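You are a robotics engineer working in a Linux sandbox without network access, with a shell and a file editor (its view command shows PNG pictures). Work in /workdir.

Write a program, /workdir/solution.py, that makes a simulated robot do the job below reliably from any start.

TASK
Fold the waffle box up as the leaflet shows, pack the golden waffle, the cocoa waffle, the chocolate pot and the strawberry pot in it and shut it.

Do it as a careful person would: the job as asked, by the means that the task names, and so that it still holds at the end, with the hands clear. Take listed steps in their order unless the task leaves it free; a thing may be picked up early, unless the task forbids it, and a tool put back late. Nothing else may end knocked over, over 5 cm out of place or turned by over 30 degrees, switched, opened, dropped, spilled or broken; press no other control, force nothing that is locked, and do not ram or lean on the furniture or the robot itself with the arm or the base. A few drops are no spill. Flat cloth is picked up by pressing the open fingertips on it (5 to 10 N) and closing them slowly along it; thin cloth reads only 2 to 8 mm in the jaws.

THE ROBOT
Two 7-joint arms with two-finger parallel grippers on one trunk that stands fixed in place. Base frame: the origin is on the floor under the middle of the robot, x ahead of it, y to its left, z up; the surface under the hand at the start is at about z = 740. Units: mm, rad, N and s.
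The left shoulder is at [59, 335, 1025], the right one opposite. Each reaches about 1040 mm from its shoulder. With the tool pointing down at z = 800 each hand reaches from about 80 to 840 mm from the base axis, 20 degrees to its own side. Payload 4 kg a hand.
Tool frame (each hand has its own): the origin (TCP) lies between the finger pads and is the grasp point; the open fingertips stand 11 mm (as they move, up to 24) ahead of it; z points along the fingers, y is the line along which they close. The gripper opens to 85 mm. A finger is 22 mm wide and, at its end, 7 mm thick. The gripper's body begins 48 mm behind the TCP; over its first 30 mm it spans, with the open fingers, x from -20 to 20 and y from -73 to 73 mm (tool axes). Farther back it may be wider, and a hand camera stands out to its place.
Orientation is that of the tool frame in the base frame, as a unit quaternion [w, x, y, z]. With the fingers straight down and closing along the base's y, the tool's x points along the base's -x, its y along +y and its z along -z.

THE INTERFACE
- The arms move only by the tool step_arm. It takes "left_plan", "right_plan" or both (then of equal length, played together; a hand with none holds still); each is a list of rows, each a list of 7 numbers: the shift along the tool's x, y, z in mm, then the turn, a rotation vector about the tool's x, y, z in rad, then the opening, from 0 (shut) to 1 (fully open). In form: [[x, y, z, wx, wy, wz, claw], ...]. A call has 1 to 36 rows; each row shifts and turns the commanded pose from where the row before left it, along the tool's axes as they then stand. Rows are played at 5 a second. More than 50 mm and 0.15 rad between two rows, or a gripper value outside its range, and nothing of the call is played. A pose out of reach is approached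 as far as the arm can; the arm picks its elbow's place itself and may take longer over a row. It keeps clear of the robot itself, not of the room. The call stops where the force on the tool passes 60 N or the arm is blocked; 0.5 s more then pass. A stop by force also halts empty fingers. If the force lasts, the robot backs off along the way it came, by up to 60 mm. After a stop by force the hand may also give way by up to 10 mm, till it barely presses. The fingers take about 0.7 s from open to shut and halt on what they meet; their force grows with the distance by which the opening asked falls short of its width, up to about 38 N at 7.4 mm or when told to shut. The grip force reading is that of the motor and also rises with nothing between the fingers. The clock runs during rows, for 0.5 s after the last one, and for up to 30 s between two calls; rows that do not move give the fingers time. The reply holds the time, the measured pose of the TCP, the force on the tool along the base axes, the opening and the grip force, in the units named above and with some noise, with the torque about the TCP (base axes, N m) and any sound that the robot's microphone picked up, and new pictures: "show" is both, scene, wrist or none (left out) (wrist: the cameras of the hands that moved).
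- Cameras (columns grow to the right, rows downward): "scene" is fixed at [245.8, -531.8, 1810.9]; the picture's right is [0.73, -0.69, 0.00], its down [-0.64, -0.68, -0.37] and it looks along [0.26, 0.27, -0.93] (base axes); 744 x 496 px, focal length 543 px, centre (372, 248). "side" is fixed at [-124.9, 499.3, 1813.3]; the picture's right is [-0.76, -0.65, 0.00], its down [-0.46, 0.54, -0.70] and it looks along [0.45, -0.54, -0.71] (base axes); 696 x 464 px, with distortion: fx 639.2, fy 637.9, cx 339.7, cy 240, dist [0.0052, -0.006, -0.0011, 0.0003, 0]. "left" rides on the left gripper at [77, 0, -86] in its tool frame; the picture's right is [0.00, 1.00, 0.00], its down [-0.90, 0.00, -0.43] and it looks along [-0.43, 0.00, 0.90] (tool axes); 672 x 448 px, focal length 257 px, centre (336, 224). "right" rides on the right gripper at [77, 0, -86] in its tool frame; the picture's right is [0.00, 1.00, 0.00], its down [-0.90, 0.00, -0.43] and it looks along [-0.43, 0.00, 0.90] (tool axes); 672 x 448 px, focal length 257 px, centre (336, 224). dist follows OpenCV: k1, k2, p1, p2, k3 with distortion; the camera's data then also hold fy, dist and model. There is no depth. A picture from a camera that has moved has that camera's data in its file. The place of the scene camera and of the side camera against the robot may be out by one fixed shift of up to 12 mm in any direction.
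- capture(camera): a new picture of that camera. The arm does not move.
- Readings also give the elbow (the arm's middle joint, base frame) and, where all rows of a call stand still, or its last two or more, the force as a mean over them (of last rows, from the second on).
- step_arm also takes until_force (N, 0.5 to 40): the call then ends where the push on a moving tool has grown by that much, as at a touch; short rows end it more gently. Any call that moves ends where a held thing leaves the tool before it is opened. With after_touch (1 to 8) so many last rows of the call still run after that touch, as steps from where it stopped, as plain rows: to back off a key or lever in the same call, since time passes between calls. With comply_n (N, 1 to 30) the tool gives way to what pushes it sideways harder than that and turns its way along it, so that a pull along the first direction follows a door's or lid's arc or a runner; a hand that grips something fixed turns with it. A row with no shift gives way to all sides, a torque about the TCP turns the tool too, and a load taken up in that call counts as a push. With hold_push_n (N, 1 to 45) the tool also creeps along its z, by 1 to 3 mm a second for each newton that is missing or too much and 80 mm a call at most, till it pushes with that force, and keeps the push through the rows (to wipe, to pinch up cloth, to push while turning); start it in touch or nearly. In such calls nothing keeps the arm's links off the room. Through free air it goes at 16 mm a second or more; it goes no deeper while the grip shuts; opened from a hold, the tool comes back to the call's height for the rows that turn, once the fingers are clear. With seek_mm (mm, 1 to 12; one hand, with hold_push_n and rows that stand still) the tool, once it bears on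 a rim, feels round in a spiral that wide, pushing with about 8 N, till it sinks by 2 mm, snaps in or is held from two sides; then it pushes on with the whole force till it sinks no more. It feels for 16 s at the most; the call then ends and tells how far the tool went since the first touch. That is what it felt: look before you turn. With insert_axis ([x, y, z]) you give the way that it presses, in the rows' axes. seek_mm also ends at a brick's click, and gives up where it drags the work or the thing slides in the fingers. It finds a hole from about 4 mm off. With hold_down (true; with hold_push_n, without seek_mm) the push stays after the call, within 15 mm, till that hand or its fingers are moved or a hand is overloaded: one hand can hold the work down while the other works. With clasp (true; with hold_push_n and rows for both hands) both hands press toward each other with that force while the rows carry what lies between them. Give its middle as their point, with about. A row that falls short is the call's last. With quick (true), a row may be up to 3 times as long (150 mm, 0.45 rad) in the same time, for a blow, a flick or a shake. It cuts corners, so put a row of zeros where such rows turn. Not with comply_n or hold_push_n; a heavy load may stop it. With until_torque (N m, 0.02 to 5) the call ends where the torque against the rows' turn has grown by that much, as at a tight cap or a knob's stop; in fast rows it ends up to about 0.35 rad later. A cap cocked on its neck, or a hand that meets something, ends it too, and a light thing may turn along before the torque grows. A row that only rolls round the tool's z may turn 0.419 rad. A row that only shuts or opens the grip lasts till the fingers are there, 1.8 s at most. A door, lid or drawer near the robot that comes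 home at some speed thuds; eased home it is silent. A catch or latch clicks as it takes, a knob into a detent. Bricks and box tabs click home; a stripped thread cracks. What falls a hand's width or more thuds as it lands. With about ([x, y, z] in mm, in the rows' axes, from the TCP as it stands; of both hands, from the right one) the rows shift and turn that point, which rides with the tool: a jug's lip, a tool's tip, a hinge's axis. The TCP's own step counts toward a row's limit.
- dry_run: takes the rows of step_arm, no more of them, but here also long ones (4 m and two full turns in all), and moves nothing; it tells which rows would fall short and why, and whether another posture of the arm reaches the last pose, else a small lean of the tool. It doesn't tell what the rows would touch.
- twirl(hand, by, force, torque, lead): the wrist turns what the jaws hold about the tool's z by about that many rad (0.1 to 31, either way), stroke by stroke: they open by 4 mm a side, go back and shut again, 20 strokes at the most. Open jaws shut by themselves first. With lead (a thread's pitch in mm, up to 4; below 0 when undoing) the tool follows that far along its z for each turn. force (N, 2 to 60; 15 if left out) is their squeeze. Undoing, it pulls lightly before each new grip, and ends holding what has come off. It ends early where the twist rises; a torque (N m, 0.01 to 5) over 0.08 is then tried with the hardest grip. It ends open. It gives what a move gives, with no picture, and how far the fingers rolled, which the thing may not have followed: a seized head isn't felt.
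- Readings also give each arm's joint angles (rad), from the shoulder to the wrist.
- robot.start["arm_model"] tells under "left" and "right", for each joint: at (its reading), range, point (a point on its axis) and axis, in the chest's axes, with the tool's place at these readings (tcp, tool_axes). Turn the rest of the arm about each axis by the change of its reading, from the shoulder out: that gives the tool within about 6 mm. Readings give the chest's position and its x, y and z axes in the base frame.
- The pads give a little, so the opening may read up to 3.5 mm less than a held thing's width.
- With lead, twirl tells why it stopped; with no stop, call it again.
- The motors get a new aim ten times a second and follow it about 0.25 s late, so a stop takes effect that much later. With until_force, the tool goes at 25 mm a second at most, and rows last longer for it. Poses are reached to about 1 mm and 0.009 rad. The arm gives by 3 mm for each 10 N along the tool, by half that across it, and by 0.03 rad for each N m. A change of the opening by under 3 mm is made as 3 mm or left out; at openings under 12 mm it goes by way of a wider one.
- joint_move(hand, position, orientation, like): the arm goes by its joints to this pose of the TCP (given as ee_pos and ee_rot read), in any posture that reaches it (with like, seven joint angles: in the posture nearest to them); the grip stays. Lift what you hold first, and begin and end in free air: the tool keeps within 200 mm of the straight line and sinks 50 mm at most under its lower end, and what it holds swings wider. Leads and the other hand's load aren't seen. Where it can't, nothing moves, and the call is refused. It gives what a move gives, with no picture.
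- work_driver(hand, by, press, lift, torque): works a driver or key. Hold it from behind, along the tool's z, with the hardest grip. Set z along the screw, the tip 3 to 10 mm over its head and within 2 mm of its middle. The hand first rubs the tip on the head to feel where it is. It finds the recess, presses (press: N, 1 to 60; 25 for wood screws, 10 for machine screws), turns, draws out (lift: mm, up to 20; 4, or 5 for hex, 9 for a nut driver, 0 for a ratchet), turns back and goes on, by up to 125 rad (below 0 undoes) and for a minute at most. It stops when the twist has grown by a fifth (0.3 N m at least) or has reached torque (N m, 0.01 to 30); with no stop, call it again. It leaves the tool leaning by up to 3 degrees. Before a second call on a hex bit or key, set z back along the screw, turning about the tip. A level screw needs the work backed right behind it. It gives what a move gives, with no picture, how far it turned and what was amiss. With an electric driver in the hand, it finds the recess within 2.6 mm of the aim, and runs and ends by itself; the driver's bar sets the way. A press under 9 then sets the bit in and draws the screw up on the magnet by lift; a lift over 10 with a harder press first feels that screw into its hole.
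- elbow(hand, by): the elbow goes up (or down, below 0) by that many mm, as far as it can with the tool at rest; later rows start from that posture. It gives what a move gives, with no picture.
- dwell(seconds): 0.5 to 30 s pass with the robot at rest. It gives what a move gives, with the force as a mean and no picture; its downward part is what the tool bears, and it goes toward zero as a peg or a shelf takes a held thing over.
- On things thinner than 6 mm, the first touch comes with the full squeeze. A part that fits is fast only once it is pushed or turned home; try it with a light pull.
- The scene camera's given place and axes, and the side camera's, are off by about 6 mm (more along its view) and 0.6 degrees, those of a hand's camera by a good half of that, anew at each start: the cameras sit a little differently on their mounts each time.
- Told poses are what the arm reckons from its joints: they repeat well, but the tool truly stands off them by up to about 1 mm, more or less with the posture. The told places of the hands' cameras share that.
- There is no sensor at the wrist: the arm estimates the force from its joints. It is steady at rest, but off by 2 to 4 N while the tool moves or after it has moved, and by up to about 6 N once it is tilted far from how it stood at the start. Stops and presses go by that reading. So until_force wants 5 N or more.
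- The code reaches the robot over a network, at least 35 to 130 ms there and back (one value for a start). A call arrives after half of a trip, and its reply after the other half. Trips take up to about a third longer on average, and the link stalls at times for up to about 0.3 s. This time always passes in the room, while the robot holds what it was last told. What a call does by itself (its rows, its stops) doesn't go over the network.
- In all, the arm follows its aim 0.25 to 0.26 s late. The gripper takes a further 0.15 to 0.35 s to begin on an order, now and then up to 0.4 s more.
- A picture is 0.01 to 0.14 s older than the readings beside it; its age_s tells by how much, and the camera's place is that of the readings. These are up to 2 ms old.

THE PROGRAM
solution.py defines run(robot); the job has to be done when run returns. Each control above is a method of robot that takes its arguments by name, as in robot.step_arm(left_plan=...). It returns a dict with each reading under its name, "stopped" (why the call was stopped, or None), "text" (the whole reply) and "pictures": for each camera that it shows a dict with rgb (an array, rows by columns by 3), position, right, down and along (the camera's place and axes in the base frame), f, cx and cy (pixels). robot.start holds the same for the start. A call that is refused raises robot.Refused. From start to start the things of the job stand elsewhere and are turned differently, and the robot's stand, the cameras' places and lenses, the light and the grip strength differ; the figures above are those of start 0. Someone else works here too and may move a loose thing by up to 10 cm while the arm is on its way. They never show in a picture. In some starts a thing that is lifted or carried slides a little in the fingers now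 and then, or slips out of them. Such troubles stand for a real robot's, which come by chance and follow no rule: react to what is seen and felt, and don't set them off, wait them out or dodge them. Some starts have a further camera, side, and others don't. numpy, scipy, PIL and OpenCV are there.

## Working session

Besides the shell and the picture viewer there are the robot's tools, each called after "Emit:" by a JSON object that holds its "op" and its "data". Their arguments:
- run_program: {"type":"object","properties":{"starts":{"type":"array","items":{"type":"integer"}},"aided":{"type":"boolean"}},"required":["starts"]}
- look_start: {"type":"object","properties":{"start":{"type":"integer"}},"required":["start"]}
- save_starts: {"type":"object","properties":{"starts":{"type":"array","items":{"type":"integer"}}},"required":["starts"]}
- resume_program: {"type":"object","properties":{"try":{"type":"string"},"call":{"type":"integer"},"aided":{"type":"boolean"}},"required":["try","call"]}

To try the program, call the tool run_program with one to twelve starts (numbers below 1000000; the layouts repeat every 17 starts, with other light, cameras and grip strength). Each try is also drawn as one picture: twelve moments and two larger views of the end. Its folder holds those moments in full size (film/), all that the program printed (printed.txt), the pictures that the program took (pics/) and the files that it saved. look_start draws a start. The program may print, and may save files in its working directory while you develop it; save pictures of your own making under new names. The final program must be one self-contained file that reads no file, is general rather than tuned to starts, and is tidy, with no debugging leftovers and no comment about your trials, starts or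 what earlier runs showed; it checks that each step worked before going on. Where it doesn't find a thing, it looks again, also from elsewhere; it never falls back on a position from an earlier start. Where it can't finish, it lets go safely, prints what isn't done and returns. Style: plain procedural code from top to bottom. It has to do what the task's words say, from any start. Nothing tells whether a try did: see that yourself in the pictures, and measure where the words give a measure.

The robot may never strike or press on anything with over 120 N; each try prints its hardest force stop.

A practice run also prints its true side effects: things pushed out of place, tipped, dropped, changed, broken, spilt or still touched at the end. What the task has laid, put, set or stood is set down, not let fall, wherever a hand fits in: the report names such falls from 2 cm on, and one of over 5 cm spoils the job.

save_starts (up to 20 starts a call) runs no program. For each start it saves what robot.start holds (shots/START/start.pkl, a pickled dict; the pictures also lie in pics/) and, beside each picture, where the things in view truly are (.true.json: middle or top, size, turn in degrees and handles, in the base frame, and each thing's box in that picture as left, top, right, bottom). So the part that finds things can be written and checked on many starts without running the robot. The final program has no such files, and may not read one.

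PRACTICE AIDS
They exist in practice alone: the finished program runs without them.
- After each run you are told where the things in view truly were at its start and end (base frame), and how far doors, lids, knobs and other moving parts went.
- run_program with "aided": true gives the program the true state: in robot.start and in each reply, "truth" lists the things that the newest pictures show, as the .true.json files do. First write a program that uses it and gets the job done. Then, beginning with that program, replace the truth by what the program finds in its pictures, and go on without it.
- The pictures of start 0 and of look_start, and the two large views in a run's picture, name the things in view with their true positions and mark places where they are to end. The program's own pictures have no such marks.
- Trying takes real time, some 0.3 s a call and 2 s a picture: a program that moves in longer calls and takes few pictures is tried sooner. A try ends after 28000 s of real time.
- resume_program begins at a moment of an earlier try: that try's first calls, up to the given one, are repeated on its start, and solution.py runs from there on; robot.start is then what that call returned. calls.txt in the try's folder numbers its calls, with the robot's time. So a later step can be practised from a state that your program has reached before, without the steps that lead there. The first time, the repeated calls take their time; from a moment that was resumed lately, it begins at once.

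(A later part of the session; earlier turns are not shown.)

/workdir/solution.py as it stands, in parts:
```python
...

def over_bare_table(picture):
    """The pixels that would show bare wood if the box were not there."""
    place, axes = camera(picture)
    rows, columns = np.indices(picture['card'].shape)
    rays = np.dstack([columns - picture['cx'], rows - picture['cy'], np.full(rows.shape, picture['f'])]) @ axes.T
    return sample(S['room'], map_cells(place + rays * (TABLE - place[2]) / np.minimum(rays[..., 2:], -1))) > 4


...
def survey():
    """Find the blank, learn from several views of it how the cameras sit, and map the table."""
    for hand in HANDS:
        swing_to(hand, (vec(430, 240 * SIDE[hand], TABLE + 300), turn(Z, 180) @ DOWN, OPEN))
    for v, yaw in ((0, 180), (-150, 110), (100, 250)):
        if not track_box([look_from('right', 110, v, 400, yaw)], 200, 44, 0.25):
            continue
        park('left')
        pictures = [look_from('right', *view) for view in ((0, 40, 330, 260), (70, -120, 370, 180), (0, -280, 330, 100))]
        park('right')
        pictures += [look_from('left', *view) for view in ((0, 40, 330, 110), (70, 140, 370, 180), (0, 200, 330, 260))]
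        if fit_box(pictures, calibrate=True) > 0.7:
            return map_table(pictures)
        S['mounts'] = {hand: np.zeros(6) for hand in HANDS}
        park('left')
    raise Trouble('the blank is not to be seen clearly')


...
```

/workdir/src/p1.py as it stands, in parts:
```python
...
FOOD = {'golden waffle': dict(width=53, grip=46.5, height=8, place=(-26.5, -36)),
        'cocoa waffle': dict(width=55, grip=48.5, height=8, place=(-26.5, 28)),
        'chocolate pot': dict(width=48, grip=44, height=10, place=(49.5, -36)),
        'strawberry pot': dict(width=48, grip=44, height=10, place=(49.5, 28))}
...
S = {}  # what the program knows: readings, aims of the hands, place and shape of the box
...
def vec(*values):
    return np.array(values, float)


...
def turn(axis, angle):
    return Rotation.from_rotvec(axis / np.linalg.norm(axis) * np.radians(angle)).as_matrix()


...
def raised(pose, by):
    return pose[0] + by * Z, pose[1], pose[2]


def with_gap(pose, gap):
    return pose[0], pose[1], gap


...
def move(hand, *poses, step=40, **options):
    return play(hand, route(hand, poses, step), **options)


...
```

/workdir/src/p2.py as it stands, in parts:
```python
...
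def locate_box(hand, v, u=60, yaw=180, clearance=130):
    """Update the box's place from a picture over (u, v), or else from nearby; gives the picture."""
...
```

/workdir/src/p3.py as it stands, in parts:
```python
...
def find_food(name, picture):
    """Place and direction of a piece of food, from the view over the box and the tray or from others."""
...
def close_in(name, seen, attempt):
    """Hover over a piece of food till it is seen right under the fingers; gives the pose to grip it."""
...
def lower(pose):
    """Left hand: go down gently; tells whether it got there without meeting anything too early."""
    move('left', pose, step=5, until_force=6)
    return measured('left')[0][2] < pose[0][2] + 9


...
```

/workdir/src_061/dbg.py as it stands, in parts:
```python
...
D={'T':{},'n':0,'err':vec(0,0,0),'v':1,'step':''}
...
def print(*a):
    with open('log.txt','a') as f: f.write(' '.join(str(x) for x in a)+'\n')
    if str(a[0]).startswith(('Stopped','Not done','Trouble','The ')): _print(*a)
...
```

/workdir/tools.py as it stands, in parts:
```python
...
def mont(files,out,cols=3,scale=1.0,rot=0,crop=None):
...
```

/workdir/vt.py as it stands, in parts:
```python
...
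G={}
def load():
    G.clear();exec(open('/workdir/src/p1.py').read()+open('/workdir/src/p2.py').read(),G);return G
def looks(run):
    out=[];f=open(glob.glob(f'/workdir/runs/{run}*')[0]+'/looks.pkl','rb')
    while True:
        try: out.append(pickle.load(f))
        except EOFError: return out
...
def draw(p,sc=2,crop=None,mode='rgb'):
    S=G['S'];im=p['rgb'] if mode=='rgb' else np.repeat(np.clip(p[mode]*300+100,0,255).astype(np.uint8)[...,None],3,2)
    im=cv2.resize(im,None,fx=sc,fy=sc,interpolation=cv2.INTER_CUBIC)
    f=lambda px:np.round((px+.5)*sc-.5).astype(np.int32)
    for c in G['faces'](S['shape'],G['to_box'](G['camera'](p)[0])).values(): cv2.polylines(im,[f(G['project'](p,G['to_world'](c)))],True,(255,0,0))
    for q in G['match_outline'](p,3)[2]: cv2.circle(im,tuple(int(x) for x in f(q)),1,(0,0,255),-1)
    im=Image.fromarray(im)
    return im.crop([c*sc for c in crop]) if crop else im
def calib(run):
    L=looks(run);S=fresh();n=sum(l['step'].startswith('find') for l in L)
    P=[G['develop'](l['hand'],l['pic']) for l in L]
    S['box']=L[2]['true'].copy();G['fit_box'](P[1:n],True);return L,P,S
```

```bash
cd /workdir; ./sm2 065; for r in 121 128 130 133; do echo $r; ./lp 065_start$r 7 7 130 | grep -E ' L -?[0-9]+,-?[0-9]+,[0-9]+ .*w=(4[0-9]|5[0-9])\.' | head -14 | sed 's/head pan.*//'; done
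```

```text
065_start119 L 0 ['271'] presses 1 F 34.0 wt ['82'] miss 6.5 lost 2 | fsi87/84 iwa93/92 ffl78/75 fwi99/94 lli36/33 lli89/92 | Trouble: stopped in row 10 (left hand): the force on the tool passed its limit at 60 N (th #104 row 10 (left hand): the force on the tool passed #134 row 4 (left hand): the held thing left the tool; #137 row 3 (left hand): the held thing left the tool; #218 row 6 (left hand): the force on the tool changed
065_start121 L 2 ['240'] presses 1 F 35.0 wt ['84'] miss 2.2 lost 0 | fsi87/83 iwa90/92 ffl78/75 fwi99/95 lli36/31 lli89/92 | #102 row 5 (left hand): the held thing left the tool; #182 row 5 (left hand): the held thing left the tool; #194 row 5 (left hand): the held thing left the tool;
065_start122 L 3 ['230'] presses 1 F 32.0 wt ['85'] miss 4.9 lost 0 | fsi87/84 iwa90/92 ffl75/73 fwi96/93 lli32/29 lli89/92 | #182 row 6 (left hand): the held thing left the tool;
065_start123 L 4 ['239'] presses 1 F 35.0 wt ['84'] miss 2.9 lost 0 | fsi87/84 iwa90/92 ffl78/75 fwi99/95 lli36/31 lli89/92 | Trouble: the food slipped from the fingers. #93 row 9 (left hand): the held thing left the tool; #182 row 1 (left hand): the held thing left the tool;
065_start125 L 6 ['221'] presses 1 F 36.0 wt ['86'] miss 3.2 lost 0 | fsi87/84 iwa93/92 ffl78/74 fwi96/92 | Trouble: the near wing does not stay up. Trouble: the near wing does not stay up. Not done: creasing the flap and the wings, raising the back wall and the lid, packing the 
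065_start128 L 9 ['235'] presses 1 F 43.0 wt ['86'] miss 2.4 lost 0 | fsi87/84 iwa90/92 ffl75/73 fwi96/92 lli32/31 lli89/92 | #178 row 6 (left hand): the held thing left the tool;
065_start130 L 11 ['236'] presses 1 F 33.0 wt ['80'] miss 2.7 lost 0 | fsi87/83 iwa93/92 ffl75/72 fwi99/93 lli36/28 lli89/92 | #205 row 6 (left hand): the force on the tool changed
065_start131 L 12 ['181'] presses 1 F 45.0 wt ['87'] miss 3.6 lost 0 | fsi84/83 iwa93/92 ffl75/72 fwi96/92 lli36/28 | Trouble: a pose is out of reach for the left hand. Trouble: a pose is out of reach for the left hand. Trouble: a pose is out of reach for the left hand. Not done: packing the waffles and pots, shutting the lid.
065_start132 L 13 ['236'] presses 1 F 37.0 wt ['85'] miss 4.8 lost 0 | fsi87/83 iwa90/92 ffl75/72 fwi96/92 lli32/27 lli89/92 |
065_start133 L 14 ['238'] presses 1 F 32.0 wt ['85'] miss 2.7 lost 0 | fsi87/83 iwa87/92 ffl75/73 fwi96/92 lli32/28 lli89/92 |
065_start134 L 15 ['239'] presses 1 F 35.0 wt ['84'] miss 2.9 lost 0 | fsi87/84 iwa90/92 ffl78/73 fwi99/92 lli28/27 lli89/92 | #191 row 5 (left hand): the held thing left the tool;
065_start135 L 16 ['239'] presses 1 F 34.0 wt ['82'] miss 3.0 lost 0 | fsi84/83 iwa90/92 ffl78/73 fwi99/94 lli32/28 lli89/92 | #102 row 27 (left hand): the held thing left the tool #182 row 6 (left hand): the held thing left the tool;
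121
#182 L 151,263,34 F=-1,-1,2 w=47.7/1.4 STOP stopped in row 5 (left hand): the held thing left the tool; the commanded pose is now 
#183 L 151,263,34 F=-1,-1,2 w=47.1/1.1
#184 L -27,-36,99 F=0,-1,-2 w=47.1/0.7 bw=27
#185 L -27,-36,59 F=0,-0,0 w=47.1/1.2
#186 L -27,-36,31 F=2,0,3 w=47.1/0.9
#187 L -26,-36,102 F=1,1,0 w=57.3/0.0
#194 L 62,270,33 F=-0,0,1 w=49.5/1.4 STOP stopped in row 5 (left hand): the held thing left the tool; the commanded pose is now th
#195 L 62,270,33 F=-0,0,2 w=49.2/1.7
#196 L -26,28,99 F=-0,1,1 w=49.2/0.9
#197 L -26,29,58 F=2,0,0 w=49.2/1.3
#198 L -27,28,31 F=-2,-2,1 w=49.2/1.5
#199 L -26,28,101 F=2,-2,-1 w=59.1/0.1
#206 L -19,317,36 F=-1,1,2 w=47.7/18.2
#207 L 50,-36,101 F=2,-1,0 w=47.7/18.6
128
#178 L 176,315,33 F=2,-1,1 w=47.2/0.1 STOP stopped in row 6 (left hand): the held thing left the tool; the commanded pose is now t
#179 L 176,313,34 F=1,-0,-0 w=47.2/0.9
#180 L -25,-35,100 F=-0,-1,-1 w=47.2/1.1 bw=27
#181 L -26,-35,60 F=-0,-0,2 w=47.5/0.8
#182 L -27,-36,32 F=1,-0,3 w=47.2/0.9
#183 L -26,-36,101 F=0,-1,-2 w=57.2/0.2
#190 L 90,330,33 F=1,-1,2 w=49.3/2.2
#191 L -26,28,98 F=1,-1,-1 w=49.3/1.8
#192 L -26,28,58 F=-0,-3,-1 w=49.3/2.3
#193 L -27,28,31 F=-0,-3,1 w=49.3/2.3
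#194 L -27,28,99 F=1,-1,0 w=58.7/0.0
#201 L 13,385,36 F=0,0,1 w=47.5/20.5
#202 L 48,-35,100 F=0,-1,-1 w=47.5/20.3
#203 L 49,-36,61 F=2,-1,0 w=47.5/20.2
130
#180 L 146,286,34 F=-2,1,1 w=47.5/1.9
#181 L -26,-35,100 F=-2,3,-0 w=47.5/2.2 bw=27
#182 L -26,-35,59 F=-3,-2,-0 w=47.5/1.8
#183 L -26,-35,31 F=-2,1,3 w=47.5/2.7
#184 L -26,-35,101 F=-3,2,1 w=57.6/0.1
#191 L 61,308,33 F=-3,1,2 w=49.6/2.2
#192 L -26,29,98 F=-1,1,0 w=49.6/2.1
#193 L -26,29,58 F=-2,0,1 w=49.6/1.6
#194 L -26,29,31 F=-3,2,3 w=49.6/2.1
#195 L -26,29,100 F=-2,2,-0 w=59.2/0.0
#202 L -10,366,35 F=-3,0,1 w=47.2/4.5
#203 L 50,-35,100 F=-2,0,-1 w=46.8/4.8
#204 L 50,-34,61 F=-1,1,0 w=46.8/4.1
#205 L 51,-35,36 F=-1,3,2 w=46.8/4.5 STOP stopped in row 6 (left hand): the force on the tool changed by as much as was asked; the
133
#180 L 150,284,34 F=0,-0,3 w=46.7/3.1
#181 L -27,-34,99 F=0,0,-1 w=46.4/2.6 bw=28
#182 L -27,-35,59 F=-0,1,0 w=46.4/2.9
#183 L -27,-35,32 F=0,-0,1 w=46.7/3.0
#184 L -28,-34,101 F=-1,1,-1 w=57.5/0.1
#191 L 63,293,33 F=-1,-0,2 w=49.1/2.7
#192 L -27,30,97 F=1,-0,1 w=49.1/1.9
#193 L -27,30,58 F=0,-2,-0 w=49.1/1.9
#194 L -28,30,31 F=1,-1,2 w=49.1/2.3
#195 L -28,30,100 F=-1,-1,-1 w=59.1/0.0
#204 L -15,341,35 F=0,-1,1 w=47.5/17.2
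#205 L 49,-34,100 F=-1,0,-3 w=47.5/17.3
#206 L 49,-34,61 F=-0,-1,-1 w=47.5/17.7
#207 L 49,-34,33 F=-0,0,-0 w=47.5/17.8
```

```bash
cd /workdir && python3 - <<'E'
from vt import *
for r in ('065_start121','065_start128','065_start133'):
    L=[l for l in looks(r) if l['step'].startswith('pack')]
    for l in (L[0],L[-1]): print(r,l['n'],l['T']['golden waffle'],l['T']['cocoa waffle']['size'])
ims=[]
for r in ('065_start121','065_start128','065_start133'):
    L=[l for l in looks(r) if l['step'].startswith('pack')]
    ims.append(Image.fromarray(L[-1]['pic']['rgb']).crop((256,20,416,180)))
mont(ims,'v/a.png',3,3)
E
cat runs/065_start121/printed.txt | head; ls runs/065_start121
for d in runs/059* runs/061* runs/065*; do echo $(basename $d) max $(grep -o 'w=0.0/[0-9.]*' $d/log.txt | head -3| tail -1) $(./lp $(basename $d) 7 7 130 | grep -E ' L -?[0-9]+,[1-9][0-9][0-9],3[0-9] .*w=(4[0-9]|5[0-9])\.' | sed 's/head pan.*//; s/.* w=//; s/STOP.*/S/' | tr '\n' ' '); done
```

```text
065_start121 175 {'name': 'golden waffle', 'centre': [622.0, 131.0, 754.0], 'size': [94.0, 53.0, 21.0], 'yaw': -89.0, 'tilt': 0, 'foot_top_z': [744.0, 765.0]} [92.0, 55.0, 21.0]
065_start121 223 {'name': 'golden waffle', 'centre': [450.0, -172.0, 752.0], 'size': [94.0, 53.0, 21.0], 'yaw': 0.0, 'tilt': 0, 'foot_top_z': [742.0, 763.0]} [92.0, 55.0, 21.0]
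065_start128 171 {'name': 'golden waffle', 'centre': [532.0, 245.0, 754.0], 'size': [94.0, 53.0, 21.0], 'yaw': -87.0, 'tilt': 0, 'foot_top_z': [744.0, 765.0]} [92.0, 55.0, 21.0]
065_start128 218 {'name': 'golden waffle', 'centre': [385.0, -131.0, 752.0], 'size': [94.0, 53.0, 21.0], 'yaw': 8.0, 'tilt': 0, 'foot_top_z': [742.0, 763.0]} [92.0, 55.0, 21.0]
065_start133 173 {'name': 'golden waffle', 'centre': [578.0, 113.0, 754.0], 'size': [94.0, 53.0, 21.0], 'yaw': -90.0, 'tilt': 0, 'foot_top_z': [744.0, 765.0]} [92.0, 55.0, 21.0]
065_start133 221 {'name': 'golden waffle', 'centre': [404.0, -209.0, 752.0], 'size': [94.0, 53.0, 21.0], 'yaw': 1.0, 'tilt': 0, 'foot_top_z': [742.0, 763.0]} [92.0, 55.0, 21.0]
calls.txt
film
film.png
log.txt
looks.pkl
pics
printed.txt
solution.py
state.pkl
059_start104 max w=0.0/24.7 48.9/1.9 50.8/1.4 47.6/17.7 47.2/17.9
059_start111 max w=0.0/21.6 48.1/2.1 51.2/2.2 47.6/16.2 47.6/16.3
061_start102 max w=0.0/34.2 47.2/3.0 49.1/2.6 S 49.1/2.2 46.8/19.8 46.8/20.3
061_start103 max w=0.0/35.7 47.1/2.5 48.0/2.8 47.7/20.9 47.7/20.5
061_start107 max w=0.0/26.1 47.1/2.8 47.7/3.7 47.7/18.4 47.7/17.1
061_start109 max w=0.0/34.7 47.2/2.9 49.3/1.9 S 49.3/2.4 47.5/20.6 47.5/20.5
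061_start110 max w=0.0/27.2 47.4/2.5 48.3/3.2 47.4/18.5 47.4/18.4
061_start112 max w=0.0/21.6 47.6/2.0 49.7/2.3 46.8/18.3 46.8/18.6
065_start119 max w=0.0/22.4 48.0/2.5 49.1/2.7 46.8/17.8 46.8/18.0
065_start121 max w=0.0/25.7 47.7/1.4 S 47.1/1.1 49.5/1.4 S 49.2/1.7 47.7/18.2 47.7/18.1
065_start122 max w=0.0/20.7 47.1/2.6 51.6/8.2 S 49.2/2.4 47.7/19.1 47.7/18.6
065_start123 max w=0.0/33.0 47.2/2.6 50.3/1.3 48.8/1.7 47.6/17.8 47.6/20.9
065_start125 max w=0.0/22.9
065_start128 max w=0.0/33.3 47.2/0.1 S 47.2/0.9 49.3/2.2 47.5/20.5 47.5/20.4
065_start130 max w=0.0/16.9 47.5/1.9 49.6/2.2 47.2/4.5 47.2/4.4
065_start131 max w=0.0/33.4
065_start132 max w=0.0/25.5 47.2/2.9 49.3/2.9 47.7/18.8 47.7/18.8
065_start133 max w=0.0/25.8 46.7/3.1 49.1/2.7 47.5/17.2 47.5/17.4
065_start134 max w=0.0/20.8 46.4/3.3 50.8/1.3 S 48.1/2.5 46.7/17.6 46.7/17.8
065_start135 max w=0.0/18.7 48.0/3.2 S 47.6/1.0 49.7/2.3 47.6/17.7 47.6/18.1
```

View /workdir/v/a.png

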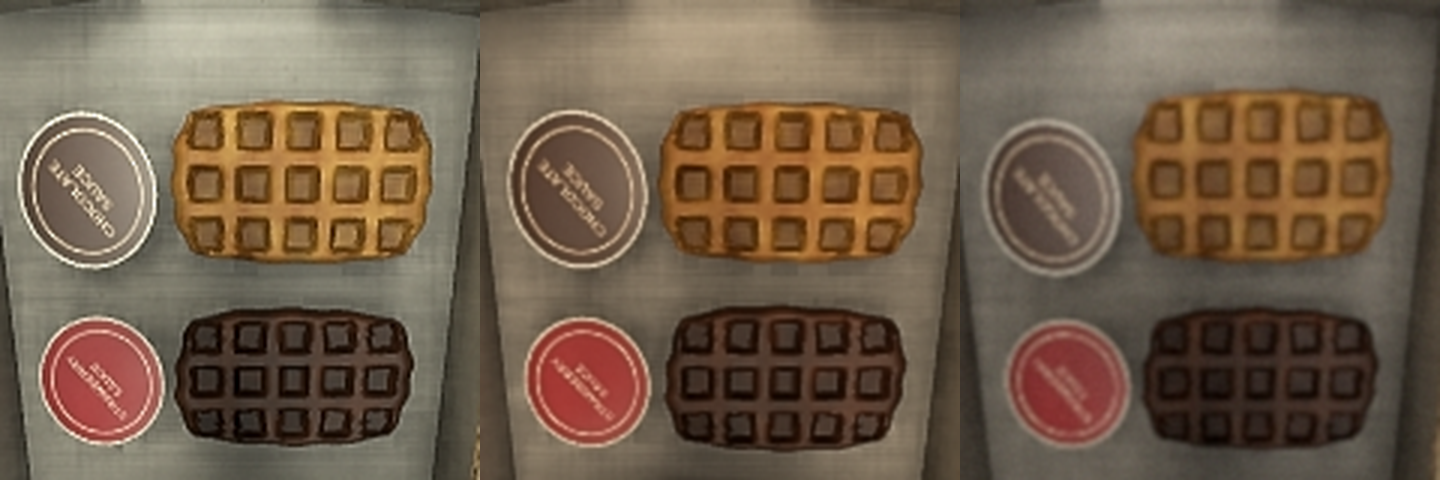

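```bash
cd /workdir && ./lp 065_start123 7 7 150 | sed -n 18,40p | sed 's/head pan.*//'; cat > x1.py <<'E'

def pack():
    picture = locate_box('left', -20, 0, 90)
    for name in ('golden waffle','cocoa waffle'):
        w=FOOD[name]['width']
        pick = close_in(name, find_food(name, picture), 0)
        move('left', raised(pick, 28)); lower(pick)
        for k in range(25):
            if 'golden' in name: gaps=[w+4]*3+[w+0.9]*2+[w-2.2]*2+[w-5.3]*4
            else: gaps=[w-6.5]*6
            move('left', *[with_gap(pick,g) for g in gaps])
            move('left', *[pick]*4)
        move('left', raised(pick, 80))
E
./b v -r 065_start121 7 -o "{'to':7}" -x x1.py
```

```text
  > see_food golden waffle 518.1,154.0 yaw 96 MISS 0.1,1.0
#166 L 247,280,61 F=-1,0,2 w=67.1/0.0
#167 L 247,280,33 F=0,0,1 w=67.1/0.2
#168 L 247,280,34 F=0,1,4 w=47.2/2.6
#169 L -26,-36,99 F=0,1,0 w=47.2/2.8
#170 L -26,-35,59 F=-2,1,2 w=47.2/1.9
#171 L -26,-35,32 F=-2,1,5 w=47.2/3.6
#172 L -26,-36,99 F=0,1,2 w=57.3/0.1
#173 L 0,58,243 F=-1,0,2 w=85.0/0.0
#174 capt left
  > track_box True box 406.3,-201.6,23.9 MISS -0.2,0.8,-0.3
  > see_food golden waffle 398.9,-242.9 yaw 24 MISS -0.1,0.1
  > see_food cocoa waffle None
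  > see_food cocoa waffle 439.7,150.3 yaw 83 MISS 9.7,-1.7
#175 L 174,309,88 F=-0,0,2 w=69.0/0.1
#176 capt left
  > see_food cocoa waffle 430.5,152.5 yaw 87 MISS 0.5,0.5
#177 L 166,315,88 F=1,1,2 w=69.0/0.0
#178 capt left
  > see_food cocoa waffle 430.0,152.4 yaw 87 MISS 0.0,0.4
#179 L 165,315,60 F=1,2,2 w=69.0/0.1
#180 L 166,315,32 F=0,0,1 w=69.0/0.1
#181 L 166,315,32 F=1,-0,1 w=50.3/1.3
runs/065_start121 resume at call 173
```

Emit:
{"op": "resume_program", "data": {"try": "065_start121", "call": 173, "aided": true}}

```text
start 121: the program ran to its end; ended at 672 s after 120 calls; force stops 0; side effects: none; picture: runs/066_start121/film.png
truly, at the start (base frame, mm): waffle box middle [492.0, -183.0, 741.0], turned 151.0 degrees; golden waffle middle [622.0, 131.0, 754.0], turned -89.0 degrees; waffle box inside top [492.0, -184.0, 742.0], turned 151.0 degrees; cocoa waffle middle [535.0, 136.0, 754.0], turned -98.0 degrees; chocolate pot middle [452.0, 184.0, 755.0], turned -94.0 degrees; strawberry pot middle [447.0, 100.0, 755.0], turned -94.0 degrees; waffle box back wall middle [435.0, -288.0, 741.0], turned to -0.0 degrees (shut 90.0, open 0.0); waffle box left side middle [594.0, -239.0, 741.0], turned to -0.0 degrees (shut 90.0, open 0.0); waffle box left back ear middle [537.0, -343.0, 741.0], turned to 0.0 degrees (shut 90.0, open 0.0); waffle box right side middle [391.0, -128.0, 741.0], turned to -0.0 degrees (shut 90.0, open 0.0); waffle box right back ear middle [335.0, -232.0, 741.0], turned to 0.0 degrees (shut 90.0, open 0.0); waffle box lid middle [380.0, -390.0, 741.0], turned to 0.0 degrees (shut 90.0, open 0.0); waffle box front wall middle [549.0, -79.0, 741.0], turned to -0.0 degrees (shut 90.0, open 0.0); waffle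 box left lid wing middle [472.0, -444.0, 741.0], turned to 0.0 degrees (shut 90.0, open 0.0); waffle box left front ear middle [651.0, -134.0, 741.0], turned to -0.0 degrees (shut 90.0, open 0.0); waffle box wall top middle [563.0, -53.0, 741.0], turned to 0.0 degrees (shut 90.0, open 0.0)
truly, at the end (base frame, mm): waffle box middle [475.0, -135.0, 741.0], turned -179.0 degrees; golden waffle middle [623.0, 131.0, 754.0], turned -90.0 degrees; waffle box inside top [475.0, -136.0, 742.0], turned -179.0 degrees; cocoa waffle middle [535.0, 136.0, 754.0], turned -98.0 degrees; chocolate pot middle [452.0, 184.0, 755.0], turned -94.0 degrees; strawberry pot middle [447.0, 100.0, 755.0], turned -94.0 degrees; order tray middle [538.0, 136.0, 746.0], turned -94.0 degrees; waffle box lid flap middle [478.0, -359.0, 938.0], turned to 51.7 degrees (shut 90.0, open 0.0); waffle box left front ear middle [534.0, -44.0, 768.0], turned to 89.6 degrees (shut 90.0, open 0.0); waffle box wall top middle [474.0, -45.0, 795.0], turned to 83.7 degrees (shut 90.0, open 0.0); waffle box front wall middle [474.0, -43.0, 768.0], turned to 89.5 degrees (shut 90.0, open 0.0); waffle box inner wall middle [474.0, -48.0, 769.0], turned to 95.5 degrees (shut 90.0, open 0.0); waffle box lid middle [477.0, -321.0, 841.0], turned to 31.4 degrees (shut 90.0, open 0.0); waffle box right lid wing middle [393.0, -306.0, 856.0], turned to 94.0 degrees (shut 90.0, open 0.0); waffle box right front ear middle [415.0, -46.0, 768.0], turned to 89.6 degrees (shut 90.0, open 0.0); waffle box left lid wing middle [560.0, -304.0, 856.0], turned to 94.5 degrees (shut 90.0, open 0.0)
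truly, parts that move: waffle box back wall turns from 90 (shut) to 0 (open) degrees: -0 at the start, -0.2 to 68.9 on the way, 68.9 at the end; waffle box left side turns from 90 (shut) to 0 (open) degrees: -0 at the start, -0 to 142 on the way, 89 at the end; waffle box left back ear turns from 90 (shut) to 0 (open) degrees: 0 at the start, -8.6 to 147.6 on the way, 83.9 at the end; waffle box right side turns from 90 (shut) to 0 (open) degrees: -0 at the start, -0 to 143.7 on the way, 89 at the end; waffle box right back ear turns from 90 (shut) to 0 (open) degrees: 0 at the start, -11.9 to 147.4 on the way, 83.9 at the end; waffle box lid turns from 90 (shut) to 0 (open) degrees: 0 at the start, -0.3 to 75.3 on the way, 31.4 at the end; waffle box front wall turns from 90 (shut) to 0 (open) degrees: -0 at the start, -0.1 to 90.5 on the way, 89.5 at the end; waffle box left lid wing turns from 90 (shut) to 0 (open) degrees: 0 at the start, 0 to 160.6 on the way, 94.5 at the end
```

```bash
cd /workdir && ./lp 066 7 7 130 | grep -E ' L .*w=(4[0-9]|5[0-9])\.' | sed 's/head pan.*//; s/.* w=//; s/STOP stopped in row \([0-9]*\).*/S\1/' | tr '\n' ' '; echo; ./lp 065_start123 7 7 170 | sed -n 41,60p
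```

```text
46.5/3.2 47.1/2.7 46.8/2.8 46.8/2.8 46.8/3.5 46.5/3.2 46.8/2.4 48.3/1.0 S11 48.0/1.2 47.1/1.5 47.1/1.4 47.1/1.6 47.1/1.5 47.1/0.9 47.1/0.6 47.1/0.9 47.1/1.3 47.1/1.0 47.1/1.1 47.1/1.3 47.1/1.0 47.1/1.3 48.0/0.6 48.0/0.7 48.0/1.3 47.1/0.9 49.5/1.7 S5 49.2/1.1 48.9/1.7 S5 48.9/1.0 48.3/1.1 48.3/1.8 48.9/1.1 S5 48.9/0.5 47.1/1.5 49.2/1.4 S6 48.9/1.1 48.0/1.1 49.2/1.6 S6 49.2/0.5 48.0/1.6 48.0/1.7 48.3/0.8 48.9/1.5 48.9/0.9 48.0/1.6 48.0/1.1 48.0/1.8 48.0/1.5 48.0/2.0 48.0/1.5 48.0/1.7 48.0/1.3 48.0/1.3 48.3/1.2 48.0/1.3 
#182 L 165,314,41 F=1,0,1 w=48.8/1.0 STOP stopped in row 1 (left hand): the held thing left the tool; the commanded pose is now the measured one
Trouble: the food slipped from the fingers.
#183 L 166,315,151 F=-1,1,0 w=58.5/0.0
#184 L 0,58,245 F=-2,0,2 w=85.0/0.0
#185 capt left
  > track_box True box 406.1,-201.8,24.0 MISS -0.3,0.6,-0.2
  > see_food golden waffle 398.5,-242.8 yaw 24 MISS -0.5,0.2
  > see_food cocoa waffle None
  > see_food cocoa waffle 440.9,149.9 yaw 82 MISS 10.9,-1.1
#186 L 175,308,89 F=-2,-1,-1 w=69.0/0.2
#187 capt left
  > see_food cocoa waffle 430.4,151.6 yaw 87 MISS 0.4,0.6
#188 L 166,313,89 F=-2,-0,2 w=69.0/0.0
#189 capt left
  > see_food cocoa waffle 430.4,152.0 yaw 87 MISS 0.4,1.0
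#190 L 166,313,62 F=-2,0,2 w=69.0/0.0
#191 L 167,314,34 F=-2,2,2 w=69.0/0.1
#192 L 167,314,34 F=-1,2,4 w=48.8/1.7
#193 L -26,29,99 F=-2,-1,1 w=48.8/1.2
#194 L -26,28,60 F=-0,-0,2 w=48.8/0.9
```

```bash
cd /workdir && cat > x1.py <<'E'

def pack():
    picture = locate_box('left', -20, 0, 90)
    rng=np.random.default_rng(0)
    for name in ('golden waffle','cocoa waffle'):
        w=FOOD[name]['width']
        pick = close_in(name, find_food(name, picture), 0)
        move('left', raised(pick, 28)); lower(pick)
        for k in range(36):
            p=(pick[0]+pick[1]@vec(rng.uniform(-2,2),rng.uniform(-1.5,1.5),0),turn(Z,rng.uniform(-3,3))@pick[1],pick[2])
            move('left', p,p)
            move('left', *[with_gap(p,w-4)]*6)
            if k%6==0:
                g=with_gap(p,w-4);move('left', raised(g,12),raised(g,38),raised(g,38),step=25);r=S['robot'].capture(camera='scene');print('   z',D['T'][name]['centre'][2],D['T'][name]['tilt']);move('left',raised(g,12),g,g,step=10)
            move('left', *[p]*3)
        move('left', raised(pick, 80))
E
./b v -r 065_start128 7 -o "{'to':7}" -x x1.py
```

```text
runs/065_start128 resume at call 169
```

Emit:
{"op": "resume_program", "data": {"try": "065_start128", "call": 169, "aided": true}}

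```text
start 128: the program ran to its end; ended at 801 s after 278 calls; force stops 0; side effects: none; picture: runs/067_start128/film.png
truly, at the start (base frame, mm): waffle box middle [365.0, -75.0, 741.0], turned -178.0 degrees; golden waffle middle [532.0, 245.0, 754.0], turned -87.0 degrees; waffle box inside top [365.0, -76.0, 742.0], turned -178.0 degrees; cocoa waffle middle [444.0, 249.0, 754.0], turned -96.0 degrees; chocolate pot middle [361.0, 294.0, 755.0], turned -92.0 degrees; strawberry pot middle [358.0, 210.0, 755.0], turned -92.0 degrees; waffle box left side middle [480.0, -71.0, 741.0], turned to -0.0 degrees (shut 90.0, open 0.0); waffle box left back ear middle [484.0, -189.0, 741.0], turned to 0.0 degrees (shut 90.0, open 0.0); waffle box left front ear middle [476.0, 48.0, 741.0], turned to -0.0 degrees (shut 90.0, open 0.0); waffle box back wall middle [369.0, -194.0, 741.0], turned to -0.0 degrees (shut 90.0, open 0.0); waffle box front wall middle [361.0, 44.0, 741.0], turned to -0.0 degrees (shut 90.0, open 0.0); waffle box left lid wing middle [479.0, -310.0, 741.0], turned to 0.0 degrees (shut 90.0, open 0.0); waffle box wall top middle [360.0, 74.0, 741.0], turned to -0.0 degrees (shut 90.0, open 0.0); waffle box leaflet middle [755.0, -316.0, 873.0], turned -79.0 degrees; waffle box inner wall middle [359.0, 103.0, 741.0], turned to 0.0 degrees (shut 90.0, open 0.0); order tray middle [447.0, 249.0, 746.0], turned -92.0 degrees
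truly, at the end (base frame, mm): waffle box middle [404.0, -91.0, 741.0], turned -172.0 degrees; golden waffle middle [533.0, 242.0, 754.0], turned -86.0 degrees; waffle box inside top [404.0, -92.0, 742.0], turned -172.0 degrees; cocoa waffle middle [445.0, 246.0, 754.0], turned -96.0 degrees; chocolate pot middle [361.0, 294.0, 755.0], turned -92.0 degrees; strawberry pot middle [358.0, 210.0, 755.0], turned -92.0 degrees; order tray middle [447.0, 249.0, 746.0], turned -92.0 degrees; waffle box lid flap middle [436.0, -311.0, 938.0], turned to 55.4 degrees (shut 90.0, open 0.0); waffle box right lid wing middle [345.0, -271.0, 856.0], turned to 92.7 degrees (shut 90.0, open 0.0); waffle box lid middle [431.0, -275.0, 841.0], turned to 31.4 degrees (shut 90.0, open 0.0); waffle box left front ear middle [450.0, 7.0, 768.0], turned to 89.6 degrees (shut 90.0, open 0.0); waffle box left lid wing middle [512.0, -247.0, 856.0], turned to 92.1 degrees (shut 90.0, open 0.0); waffle box wall top middle [391.0, -1.0, 795.0], turned to 85.6 degrees (shut 90.0, open 0.0); waffle box front wall middle [391.0, 1.0, 768.0], turned to 89.5 degrees (shut 90.0, open 0.0); waffle box inner wall middle [392.0, -4.0, 769.0], turned to 93.6 degrees (shut 90.0, open 0.0); waffle box right front ear middle [332.0, -10.0, 768.0], turned to 89.6 degrees (shut 90.0, open 0.0)
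truly, parts that move: waffle box left side turns from 90 (shut) to 0 (open) degrees: -0 at the start, -0 to 143.8 on the way, 89 at the end; waffle box left back ear turns from 90 (shut) to 0 (open) degrees: 0 at the start, -12.2 to 147.5 on the way, 84.1 at the end; waffle box left front ear turns from 90 (shut) to 0 (open) degrees: -0 at the start, -12.2 to 146.9 on the way, 89.6 at the end; waffle box back wall turns from 90 (shut) to 0 (open) degrees: -0 at the start, -0.2 to 70 on the way, 27.2 at the end; waffle box front wall turns from 90 (shut) to 0 (open) degrees: -0 at the start, -0.1 to 90.5 on the way, 89.5 at the end; waffle box left lid wing turns from 90 (shut) to 0 (open) degrees: 0 at the start, 0 to 156.6 on the way, 92.1 at the end; waffle box wall top turns from 90 (shut) to 0 (open) degrees: -0 at the start, -1.1 to 89 on the way, 85.6 at the end; waffle box inner wall turns from 90 (shut) to 0 (open) degrees: 0 at the start, 0 to 156.3 on the way, 93.6 at the end
```

```bash
cd /workdir && ./lp 067 7 7 130 | grep -E ' L .*w=(4[0-9]|5[0-3])\.|   z' | sed 's/head pan.*//; s/.* w=//; s/STOP stopped in row \([0-9]*\).*/S\1/' | tr '\n' ' '; echo; echo; ./lp 065_start125 5 5 170 | sed 's/head pan.*//' | sed -n '1,12p;30,58p'
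```

```text
49.3/1.4 49.3/0.9    z 792.0 0 49.3/1.1 S6 49.3/1.1 49.7/0.3 S5 50.0/0.5 49.3/1.2 49.3/1.0 49.7/0.4 S6 49.7/0.6 47.9/1.4 49.3/1.1 49.0/0.4    z 792.0 1 49.3/1.4 S6 49.3/0.9 49.3/1.0 49.7/0.3 47.5/1.6 50.0/0.1 S5 50.0/0.9 49.7/1.0 47.9/1.5 47.5/1.2 S3 47.5/0.9    z 792.0 2 47.5/0.8 49.3/0.5 49.3/0.4 49.7/0.9 47.5/1.6 47.5/1.9 47.5/1.1 47.5/1.1    z 792.0 0 47.5/0.7 47.9/1.7 49.3/1.1 49.3/1.1 49.7/1.3 47.9/1.2 49.3/0.8 49.3/0.1    z 793.0 0 49.3/0.7 49.3/0.5 47.5/1.1 49.0/1.4 49.3/0.5 49.3/0.8 49.3/0.2 S6 49.7/1.2 49.7/0.8    z 793.0 0 49.7/0.5 47.9/1.7 49.3/1.3 49.3/0.8 49.7/0.7 47.5/1.3 50.4/1.9 50.4/1.5    z 792.0 0 50.4/1.9 51.5/1.2 50.4/1.6 51.5/1.0 50.4/2.2 50.0/2.3 51.1/1.2 51.1/1.5    z 792.0 0 51.1/0.8 51.5/0.9 50.0/1.6 51.1/1.8 51.5/1.7 49.7/1.9 50.4/1.6 50.4/1.3    z 792.0 0 50.4/1.5 51.8/1.1 S4 51.8/0.8 51.1/0.9 51.5/1.2 50.0/1.7 51.1/1.1 49.7/2.0 49.7/1.5    z 792.0 0 49.7/1.8 51.5/1.0 S4 51.1/1.4 51.8/1.8 S6 51.5/1.0 50.4/1.7 51.5/1.2 50.0/1.8 51.1/1.2 51.1/0.9    z 793.0 0 51.1/1.3 52.6/1.1 S6 50.8/1.9 50.0/1.7 51.1/1.7 51.5/1.3 50.0/1.3 51.1/1.2 51.1/0.7    z 792.0 0 51.1/0.7 S6 51.1/0.9 51.5/1.4 49.7/1.9 51.1/1.4 51.5/1.4 50.0/1.7 

== 5 call 109 t 267.6
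  > best_place 400,-196,0 margin 24
#110 R 2,-78,137 F=-0,0,-1 w=0.0/23.6
#111 L -1,330,270 F=-1,0,1 w=85.1/0.1
#112 R -16,-40,244 F=-1,-1,-0 w=85.1/0.0
#113 capt right
  > track_box True box 427.8,-224.2,-0.4 MISS -1.4,0.8,0.2
  > best_place 400,-196,0 margin 24
#114 R 90,-1,110 F=-1,1,1 w=44.4/0.0
#115 R 90,-1,53 F=0,1,0 w=2.1/22.4 fs=90
#116 R 63,29,53 F=-0,1,0 w=2.1/23.0
#117 R 63,28,132 F=-0,-0,-2 w=29.9/0.0
#132 R 5,-335,120 F=-1,-0,-1 w=40.0/0.0 flap=74
#133 R 0,-247,214 F=-1,-0,-0 w=84.9/0.0
#134 capt right
  > panel_angle flap 78 true 73.6
#135 L -3,-182,23 F=-2,-1,24 w=0.0/23.4
#136 R 118,-252,95 F=1,1,0 w=49.9/0.1
#137 R 115,-251,25 F=-0,0,7 w=50.4/1.1
#138 R 107,-252,24 F=13,0,3 w=52.0/6.2
#139 R 31,-252,39 F=2,-0,2 w=50.4/1.3 farw=156
#140 dwel
#141 R 91,-252,119 F=-0,1,-2 w=49.9/0.1 farw=92
#142 R 1,-229,213 F=-1,-0,-1 w=84.9/0.1
#143 capt right
  > panel_angle far wing 96 true 92.1
#144 L -4,-182,23 F=3,-0,23 w=0.0/22.4
#145 R -118,-252,95 F=-1,1,0 w=49.9/0.1
#146 R -114,-251,25 F=-2,0,13 w=51.3/2.9
#147 R -106,-251,24 F=-19,-2,15 w=54.1/11.5
#148 R -29,-252,38 F=-1,1,1 w=49.9/0.0
#149 dwel
#150 R -91,-252,119 F=-1,0,-1 w=49.9/0.1
#151 R 1,-229,214 F=-0,1,-0 w=84.9/0.0
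#152 capt right
  > panel_angle near wing 54 true 0.3
#153 R -114,-260,107 F=-1,1,0 w=49.9/0.0
#154 R -29,-259,36 F=-1,0,1 w=49.9/0.1
#155 dwel
#156 R -91,-260,119 F=-1,0,0 w=49.9/0.2
#157 R 1,-229,214 F=0,1,-1 w=84.9/0.0
```

```bash
cd /workdir && printf 'def run(robot):\n    robot.dwell(seconds=1)\n' > solution.py; ./lp 065_start121 7 8 130 | grep -v '>' | sed 's/head pan.*//' | sed -n '27,70p' | cut -c1-70; cat > t11.py <<'E'
from vt import *
load()
L,P,S=calib('065_start125');n=sum(l['step'].startswith('find') for l in L);G['map_table'](P[1:n])
ims=[]
for l,p in zip(L,P):
    if l['n'] in (143,152):
        S['box']=l['box'];S['shape']=l['shape'];ims.append(draw(p,1))
ims.append(Image.fromarray((np.dstack([p1['card'] if False else q['card'] for q in [P[[l['n'] for l in L].index(152)]]]*1+[G['over_bare_table'](P[[l['n'] for l in L].index(152)]),P[[l['n'] for l in L].index(152)]['clear']*0.4])*255).astype(np.uint8)))
mont(ims,'v/a.png',3,0.8)
E
python3 t11.py
```

```text
#199 L -26,28,101 F=2,-2,-1 w=59.1/0.1
#200 L 1,57,244 F=1,-2,1 w=85.2/0.2
#201 capt left
#202 L -18,316,91 F=1,-0,1 w=62.1/0.0
#203 capt left
#204 L -19,317,64 F=1,-1,1 w=62.1/0.0
#205 L -19,317,36 F=-1,1,2 w=62.1/0.1
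#206 L -19,317,36 F=-1,1,2 w=47.7/18.2
#207 L 50,-36,101 F=2,-1,0 w=47.7/18.6
#208 L 50,-36,61 F=-0,-1,1 w=47.7/17.9
#209 L 50,-36,34 F=-1,2,3 w=47.7/18.6
#210 L 50,-36,103 F=1,0,-0 w=52.5/0.1
#211 L 1,57,244 F=1,-1,1 w=85.2/0.0
#212 capt left
#213 L -26,233,92 F=1,-3,0 w=62.4/0.0
#214 capt left
#215 L -26,233,65 F=0,-1,1 w=62.4/0.1
#216 L -25,233,37 F=2,0,1 w=62.4/0.1
#217 L -25,233,37 F=2,-0,1 w=47.7/18.1
#218 L 49,29,100 F=-0,-0,1 w=47.7/18.0
#219 L 50,29,61 F=-2,-1,0 w=47.7/17.6
#220 L 50,28,35 F=-0,0,4 w=47.7/17.9
#221 L 50,29,103 F=-1,-1,-2 w=52.5/0.0
#222 L 1,58,244 F=2,-1,-1 w=85.2/0.1
#223 capt left
== 8 call 223 t 510.6
#224 L 0,153,73 F=1,-3,1 w=0.0/19.5
#225 L -0,118,28 F=0,-2,1 w=0.0/20.4
#226 R 0,-257,59 F=2,-2,2 w=0.0/25.4
#227 R 0,-106,68 F=1,-4,0 w=0.0/23.0 fbe=89 nbe=89 bw=85 lid=43
#228 R -0,-91,93 F=3,-2,-1 w=0.0/23.2 lid=49
#229 R -0,-38,105 F=2,-4,2 w=0.0/22.4 bw=90 lid=67
#230 L -0,148,84 F=0,-0,1 w=0.0/20.0
#231 L 0,99,83 F=0,-1,1 w=0.0/22.7 flap=97
#232 R -0,-35,91 F=2,-2,4 w=0.0/23.7 lid=80 flap=100
#233 L -0,146,122 F=-0,-1,1 w=0.0/20.2 flap=96
#234 R -0,46,75 F=0,-5,3 w=0.0/22.7 ns=89 lid=92 flap=89
#235 dwel
#236 R -0,47,99 F=1,-2,-2 w=0.0/25.2
#237 L -32,330,270 F=-0,-1,-2 w=85.2/0.1
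#238 R -1,72,154 F=2,-2,0 w=84.9/0.0
#239 capt right
#240 R -38,-330,270 F=2,-1,1 w=84.9/0.1
```

View /workdir/v/a.png

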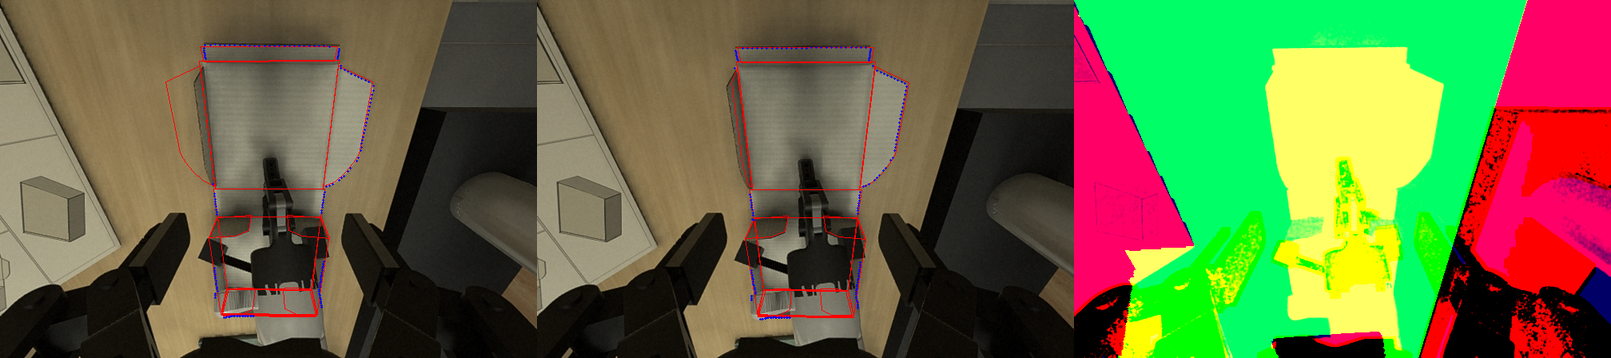

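Emit:
{"op": "resume_program", "data": {"try": "065_start121", "call": 187}}

```text
start 121: the program ran to its end; ended at 442 s after 1 calls; force stops 0; side effects: order waffle1 broken; picture: runs/068_start121/film.png
truly, at the start (base frame, mm): waffle box middle [492.0, -183.0, 741.0], turned 151.0 degrees; golden waffle middle [622.0, 131.0, 754.0], turned -89.0 degrees; waffle box inside top [492.0, -184.0, 742.0], turned 151.0 degrees; cocoa waffle middle [535.0, 136.0, 754.0], turned -98.0 degrees; chocolate pot middle [452.0, 184.0, 755.0], turned -94.0 degrees; strawberry pot middle [447.0, 100.0, 755.0], turned -94.0 degrees; waffle box back wall middle [435.0, -288.0, 741.0], turned to -0.0 degrees (shut 90.0, open 0.0); waffle box left side middle [594.0, -239.0, 741.0], turned to -0.0 degrees (shut 90.0, open 0.0); waffle box left back ear middle [537.0, -343.0, 741.0], turned to 0.0 degrees (shut 90.0, open 0.0); waffle box right side middle [391.0, -128.0, 741.0], turned to -0.0 degrees (shut 90.0, open 0.0); waffle box right back ear middle [335.0, -232.0, 741.0], turned to 0.0 degrees (shut 90.0, open 0.0); waffle box lid middle [380.0, -390.0, 741.0], turned to 0.0 degrees (shut 90.0, open 0.0); waffle box front wall middle [549.0, -79.0, 741.0], turned to -0.0 degrees (shut 90.0, open 0.0); waffle box left lid wing middle [472.0, -444.0, 741.0], turned to 0.0 degrees (shut 90.0, open 0.0); waffle box left front ear middle [651.0, -134.0, 741.0], turned to -0.0 degrees (shut 90.0, open 0.0); waffle box wall top middle [563.0, -53.0, 741.0], turned to 0.0 degrees (shut 90.0, open 0.0)
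truly, at the end (base frame, mm): waffle box middle [475.0, -135.0, 741.0], turned -179.0 degrees; golden waffle middle [450.0, -170.0, 752.0], turned 1.0 degrees; waffle box inside top [475.0, -136.0, 742.0], turned -179.0 degrees; cocoa waffle middle [535.0, 136.0, 754.0], turned -98.0 degrees; chocolate pot middle [452.0, 184.0, 755.0], turned -94.0 degrees; strawberry pot middle [447.0, 100.0, 755.0], turned -94.0 degrees; waffle box right back ear middle [416.0, -228.0, 768.0], turned to 83.9 degrees (shut 90.0, open 0.0); waffle box right side middle [386.0, -136.0, 768.0], turned to 89.0 degrees (shut 90.0, open 0.0); waffle box back wall middle [476.0, -251.0, 753.0], turned to 27.2 degrees (shut 90.0, open 0.0); waffle box left back ear middle [537.0, -227.0, 768.0], turned to 83.9 degrees (shut 90.0, open 0.0); waffle box lid flap middle [478.0, -359.0, 938.0], turned to 51.7 degrees (shut 90.0, open 0.0); waffle box wall top middle [474.0, -45.0, 795.0], turned to 83.7 degrees (shut 90.0, open 0.0); waffle box left side middle [564.0, -134.0, 768.0], turned to 89.0 degrees (shut 90.0, open 0.0); waffle box inner wall middle [474.0, -48.0, 769.0], turned to 95.5 degrees (shut 90.0, open 0.0); waffle box right lid wing middle [393.0, -306.0, 856.0], turned to 94.0 degrees (shut 90.0, open 0.0); waffle box front wall middle [474.0, -43.0, 768.0], turned to 89.5 degrees (shut 90.0, open 0.0)
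truly, parts that move: waffle box back wall turns from 90 (shut) to 0 (open) degrees: -0 at the start, -0 to 27.2 on the way, 27.2 at the end; waffle box left side turns from 90 (shut) to 0 (open) degrees: -0 at the start, -0 to 89 on the way, 89 at the end; waffle box left back ear turns from 90 (shut) to 0 (open) degrees: 0 at the start, 0 to 83.9 on the way, 83.9 at the end; waffle box right side turns from 90 (shut) to 0 (open) degrees: -0 at the start, -0 to 89 on the way, 89 at the end; waffle box right back ear turns from 90 (shut) to 0 (open) degrees: 0 at the start, 0 to 83.9 on the way, 83.9 at the end; waffle box lid turns from 90 (shut) to 0 (open) degrees: 0 at the start, 0 to 31.4 on the way, 31.4 at the end; waffle box front wall turns from 90 (shut) to 0 (open) degrees: -0 at the start, -0 to 89.5 on the way, 89.5 at the end; waffle box left lid wing turns from 90 (shut) to 0 (open) degrees: 0 at the start, 0 to 94.5 on the way, 94.5 at the end
```

Emit:
{"op": "resume_program", "data": {"try": "065_start121", "call": 183}}

```text
start 121: the program ran to its end; ended at 432 s after 1 calls; force stops 0; side effects: order waffle1 broken; order waffle1 is still touched; picture: runs/069_start121/film.png
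truly, at the start (base frame, mm): waffle box middle [492.0, -183.0, 741.0], turned 151.0 degrees; golden waffle middle [622.0, 131.0, 754.0], turned -89.0 degrees; waffle box inside top [492.0, -184.0, 742.0], turned 151.0 degrees; cocoa waffle middle [535.0, 136.0, 754.0], turned -98.0 degrees; chocolate pot middle [452.0, 184.0, 755.0], turned -94.0 degrees; strawberry pot middle [447.0, 100.0, 755.0], turned -94.0 degrees; waffle box back wall middle [435.0, -288.0, 741.0], turned to -0.0 degrees (shut 90.0, open 0.0); waffle box left side middle [594.0, -239.0, 741.0], turned to -0.0 degrees (shut 90.0, open 0.0); waffle box left back ear middle [537.0, -343.0, 741.0], turned to 0.0 degrees (shut 90.0, open 0.0); waffle box right side middle [391.0, -128.0, 741.0], turned to -0.0 degrees (shut 90.0, open 0.0); waffle box right back ear middle [335.0, -232.0, 741.0], turned to 0.0 degrees (shut 90.0, open 0.0); waffle box lid middle [380.0, -390.0, 741.0], turned to 0.0 degrees (shut 90.0, open 0.0); waffle box front wall middle [549.0, -79.0, 741.0], turned to -0.0 degrees (shut 90.0, open 0.0); waffle box left lid wing middle [472.0, -444.0, 741.0], turned to 0.0 degrees (shut 90.0, open 0.0); waffle box left front ear middle [651.0, -134.0, 741.0], turned to -0.0 degrees (shut 90.0, open 0.0); waffle box wall top middle [563.0, -53.0, 741.0], turned to 0.0 degrees (shut 90.0, open 0.0)
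truly, at the end (base frame, mm): waffle box middle [475.0, -135.0, 741.0], turned -179.0 degrees; golden waffle middle [623.0, 131.0, 754.0], turned -89.0 degrees; waffle box inside top [475.0, -136.0, 742.0], turned -179.0 degrees; cocoa waffle middle [535.0, 136.0, 754.0], turned -98.0 degrees; chocolate pot middle [452.0, 184.0, 755.0], turned -94.0 degrees; strawberry pot middle [447.0, 100.0, 755.0], turned -94.0 degrees; order tray middle [537.0, 136.0, 746.0], turned -94.0 degrees; waffle box lid flap middle [478.0, -359.0, 938.0], turned to 51.7 degrees (shut 90.0, open 0.0); waffle box left front ear middle [534.0, -44.0, 768.0], turned to 89.6 degrees (shut 90.0, open 0.0); waffle box lid middle [477.0, -321.0, 841.0], turned to 31.4 degrees (shut 90.0, open 0.0); waffle box right lid wing middle [393.0, -306.0, 856.0], turned to 94.0 degrees (shut 90.0, open 0.0); waffle box front wall middle [474.0, -43.0, 768.0], turned to 89.5 degrees (shut 90.0, open 0.0); waffle box wall top middle [474.0, -45.0, 795.0], turned to 83.7 degrees (shut 90.0, open 0.0); waffle box inner wall middle [474.0, -48.0, 769.0], turned to 95.5 degrees (shut 90.0, open 0.0); waffle box left lid wing middle [560.0, -304.0, 856.0], turned to 94.5 degrees (shut 90.0, open 0.0); waffle box left side middle [564.0, -134.0, 768.0], turned to 89.0 degrees (shut 90.0, open 0.0)
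truly, parts that move: waffle box back wall turns from 90 (shut) to 0 (open) degrees: -0 at the start, -0 to 27.2 on the way, 27.2 at the end; waffle box left side turns from 90 (shut) to 0 (open) degrees: -0 at the start, -0 to 89 on the way, 89 at the end; waffle box left back ear turns from 90 (shut) to 0 (open) degrees: 0 at the start, 0 to 83.9 on the way, 83.9 at the end; waffle box right side turns from 90 (shut) to 0 (open) degrees: -0 at the start, -0 to 89 on the way, 89 at the end; waffle box right back ear turns from 90 (shut) to 0 (open) degrees: 0 at the start, 0 to 83.9 on the way, 83.9 at the end; waffle box lid turns from 90 (shut) to 0 (open) degrees: 0 at the start, 0 to 31.4 on the way, 31.4 at the end; waffle box front wall turns from 90 (shut) to 0 (open) degrees: -0 at the start, -0 to 89.5 on the way, 89.5 at the end; waffle box left lid wing turns from 90 (shut) to 0 (open) degrees: 0 at the start, 0 to 94.5 on the way, 94.5 at the end
```

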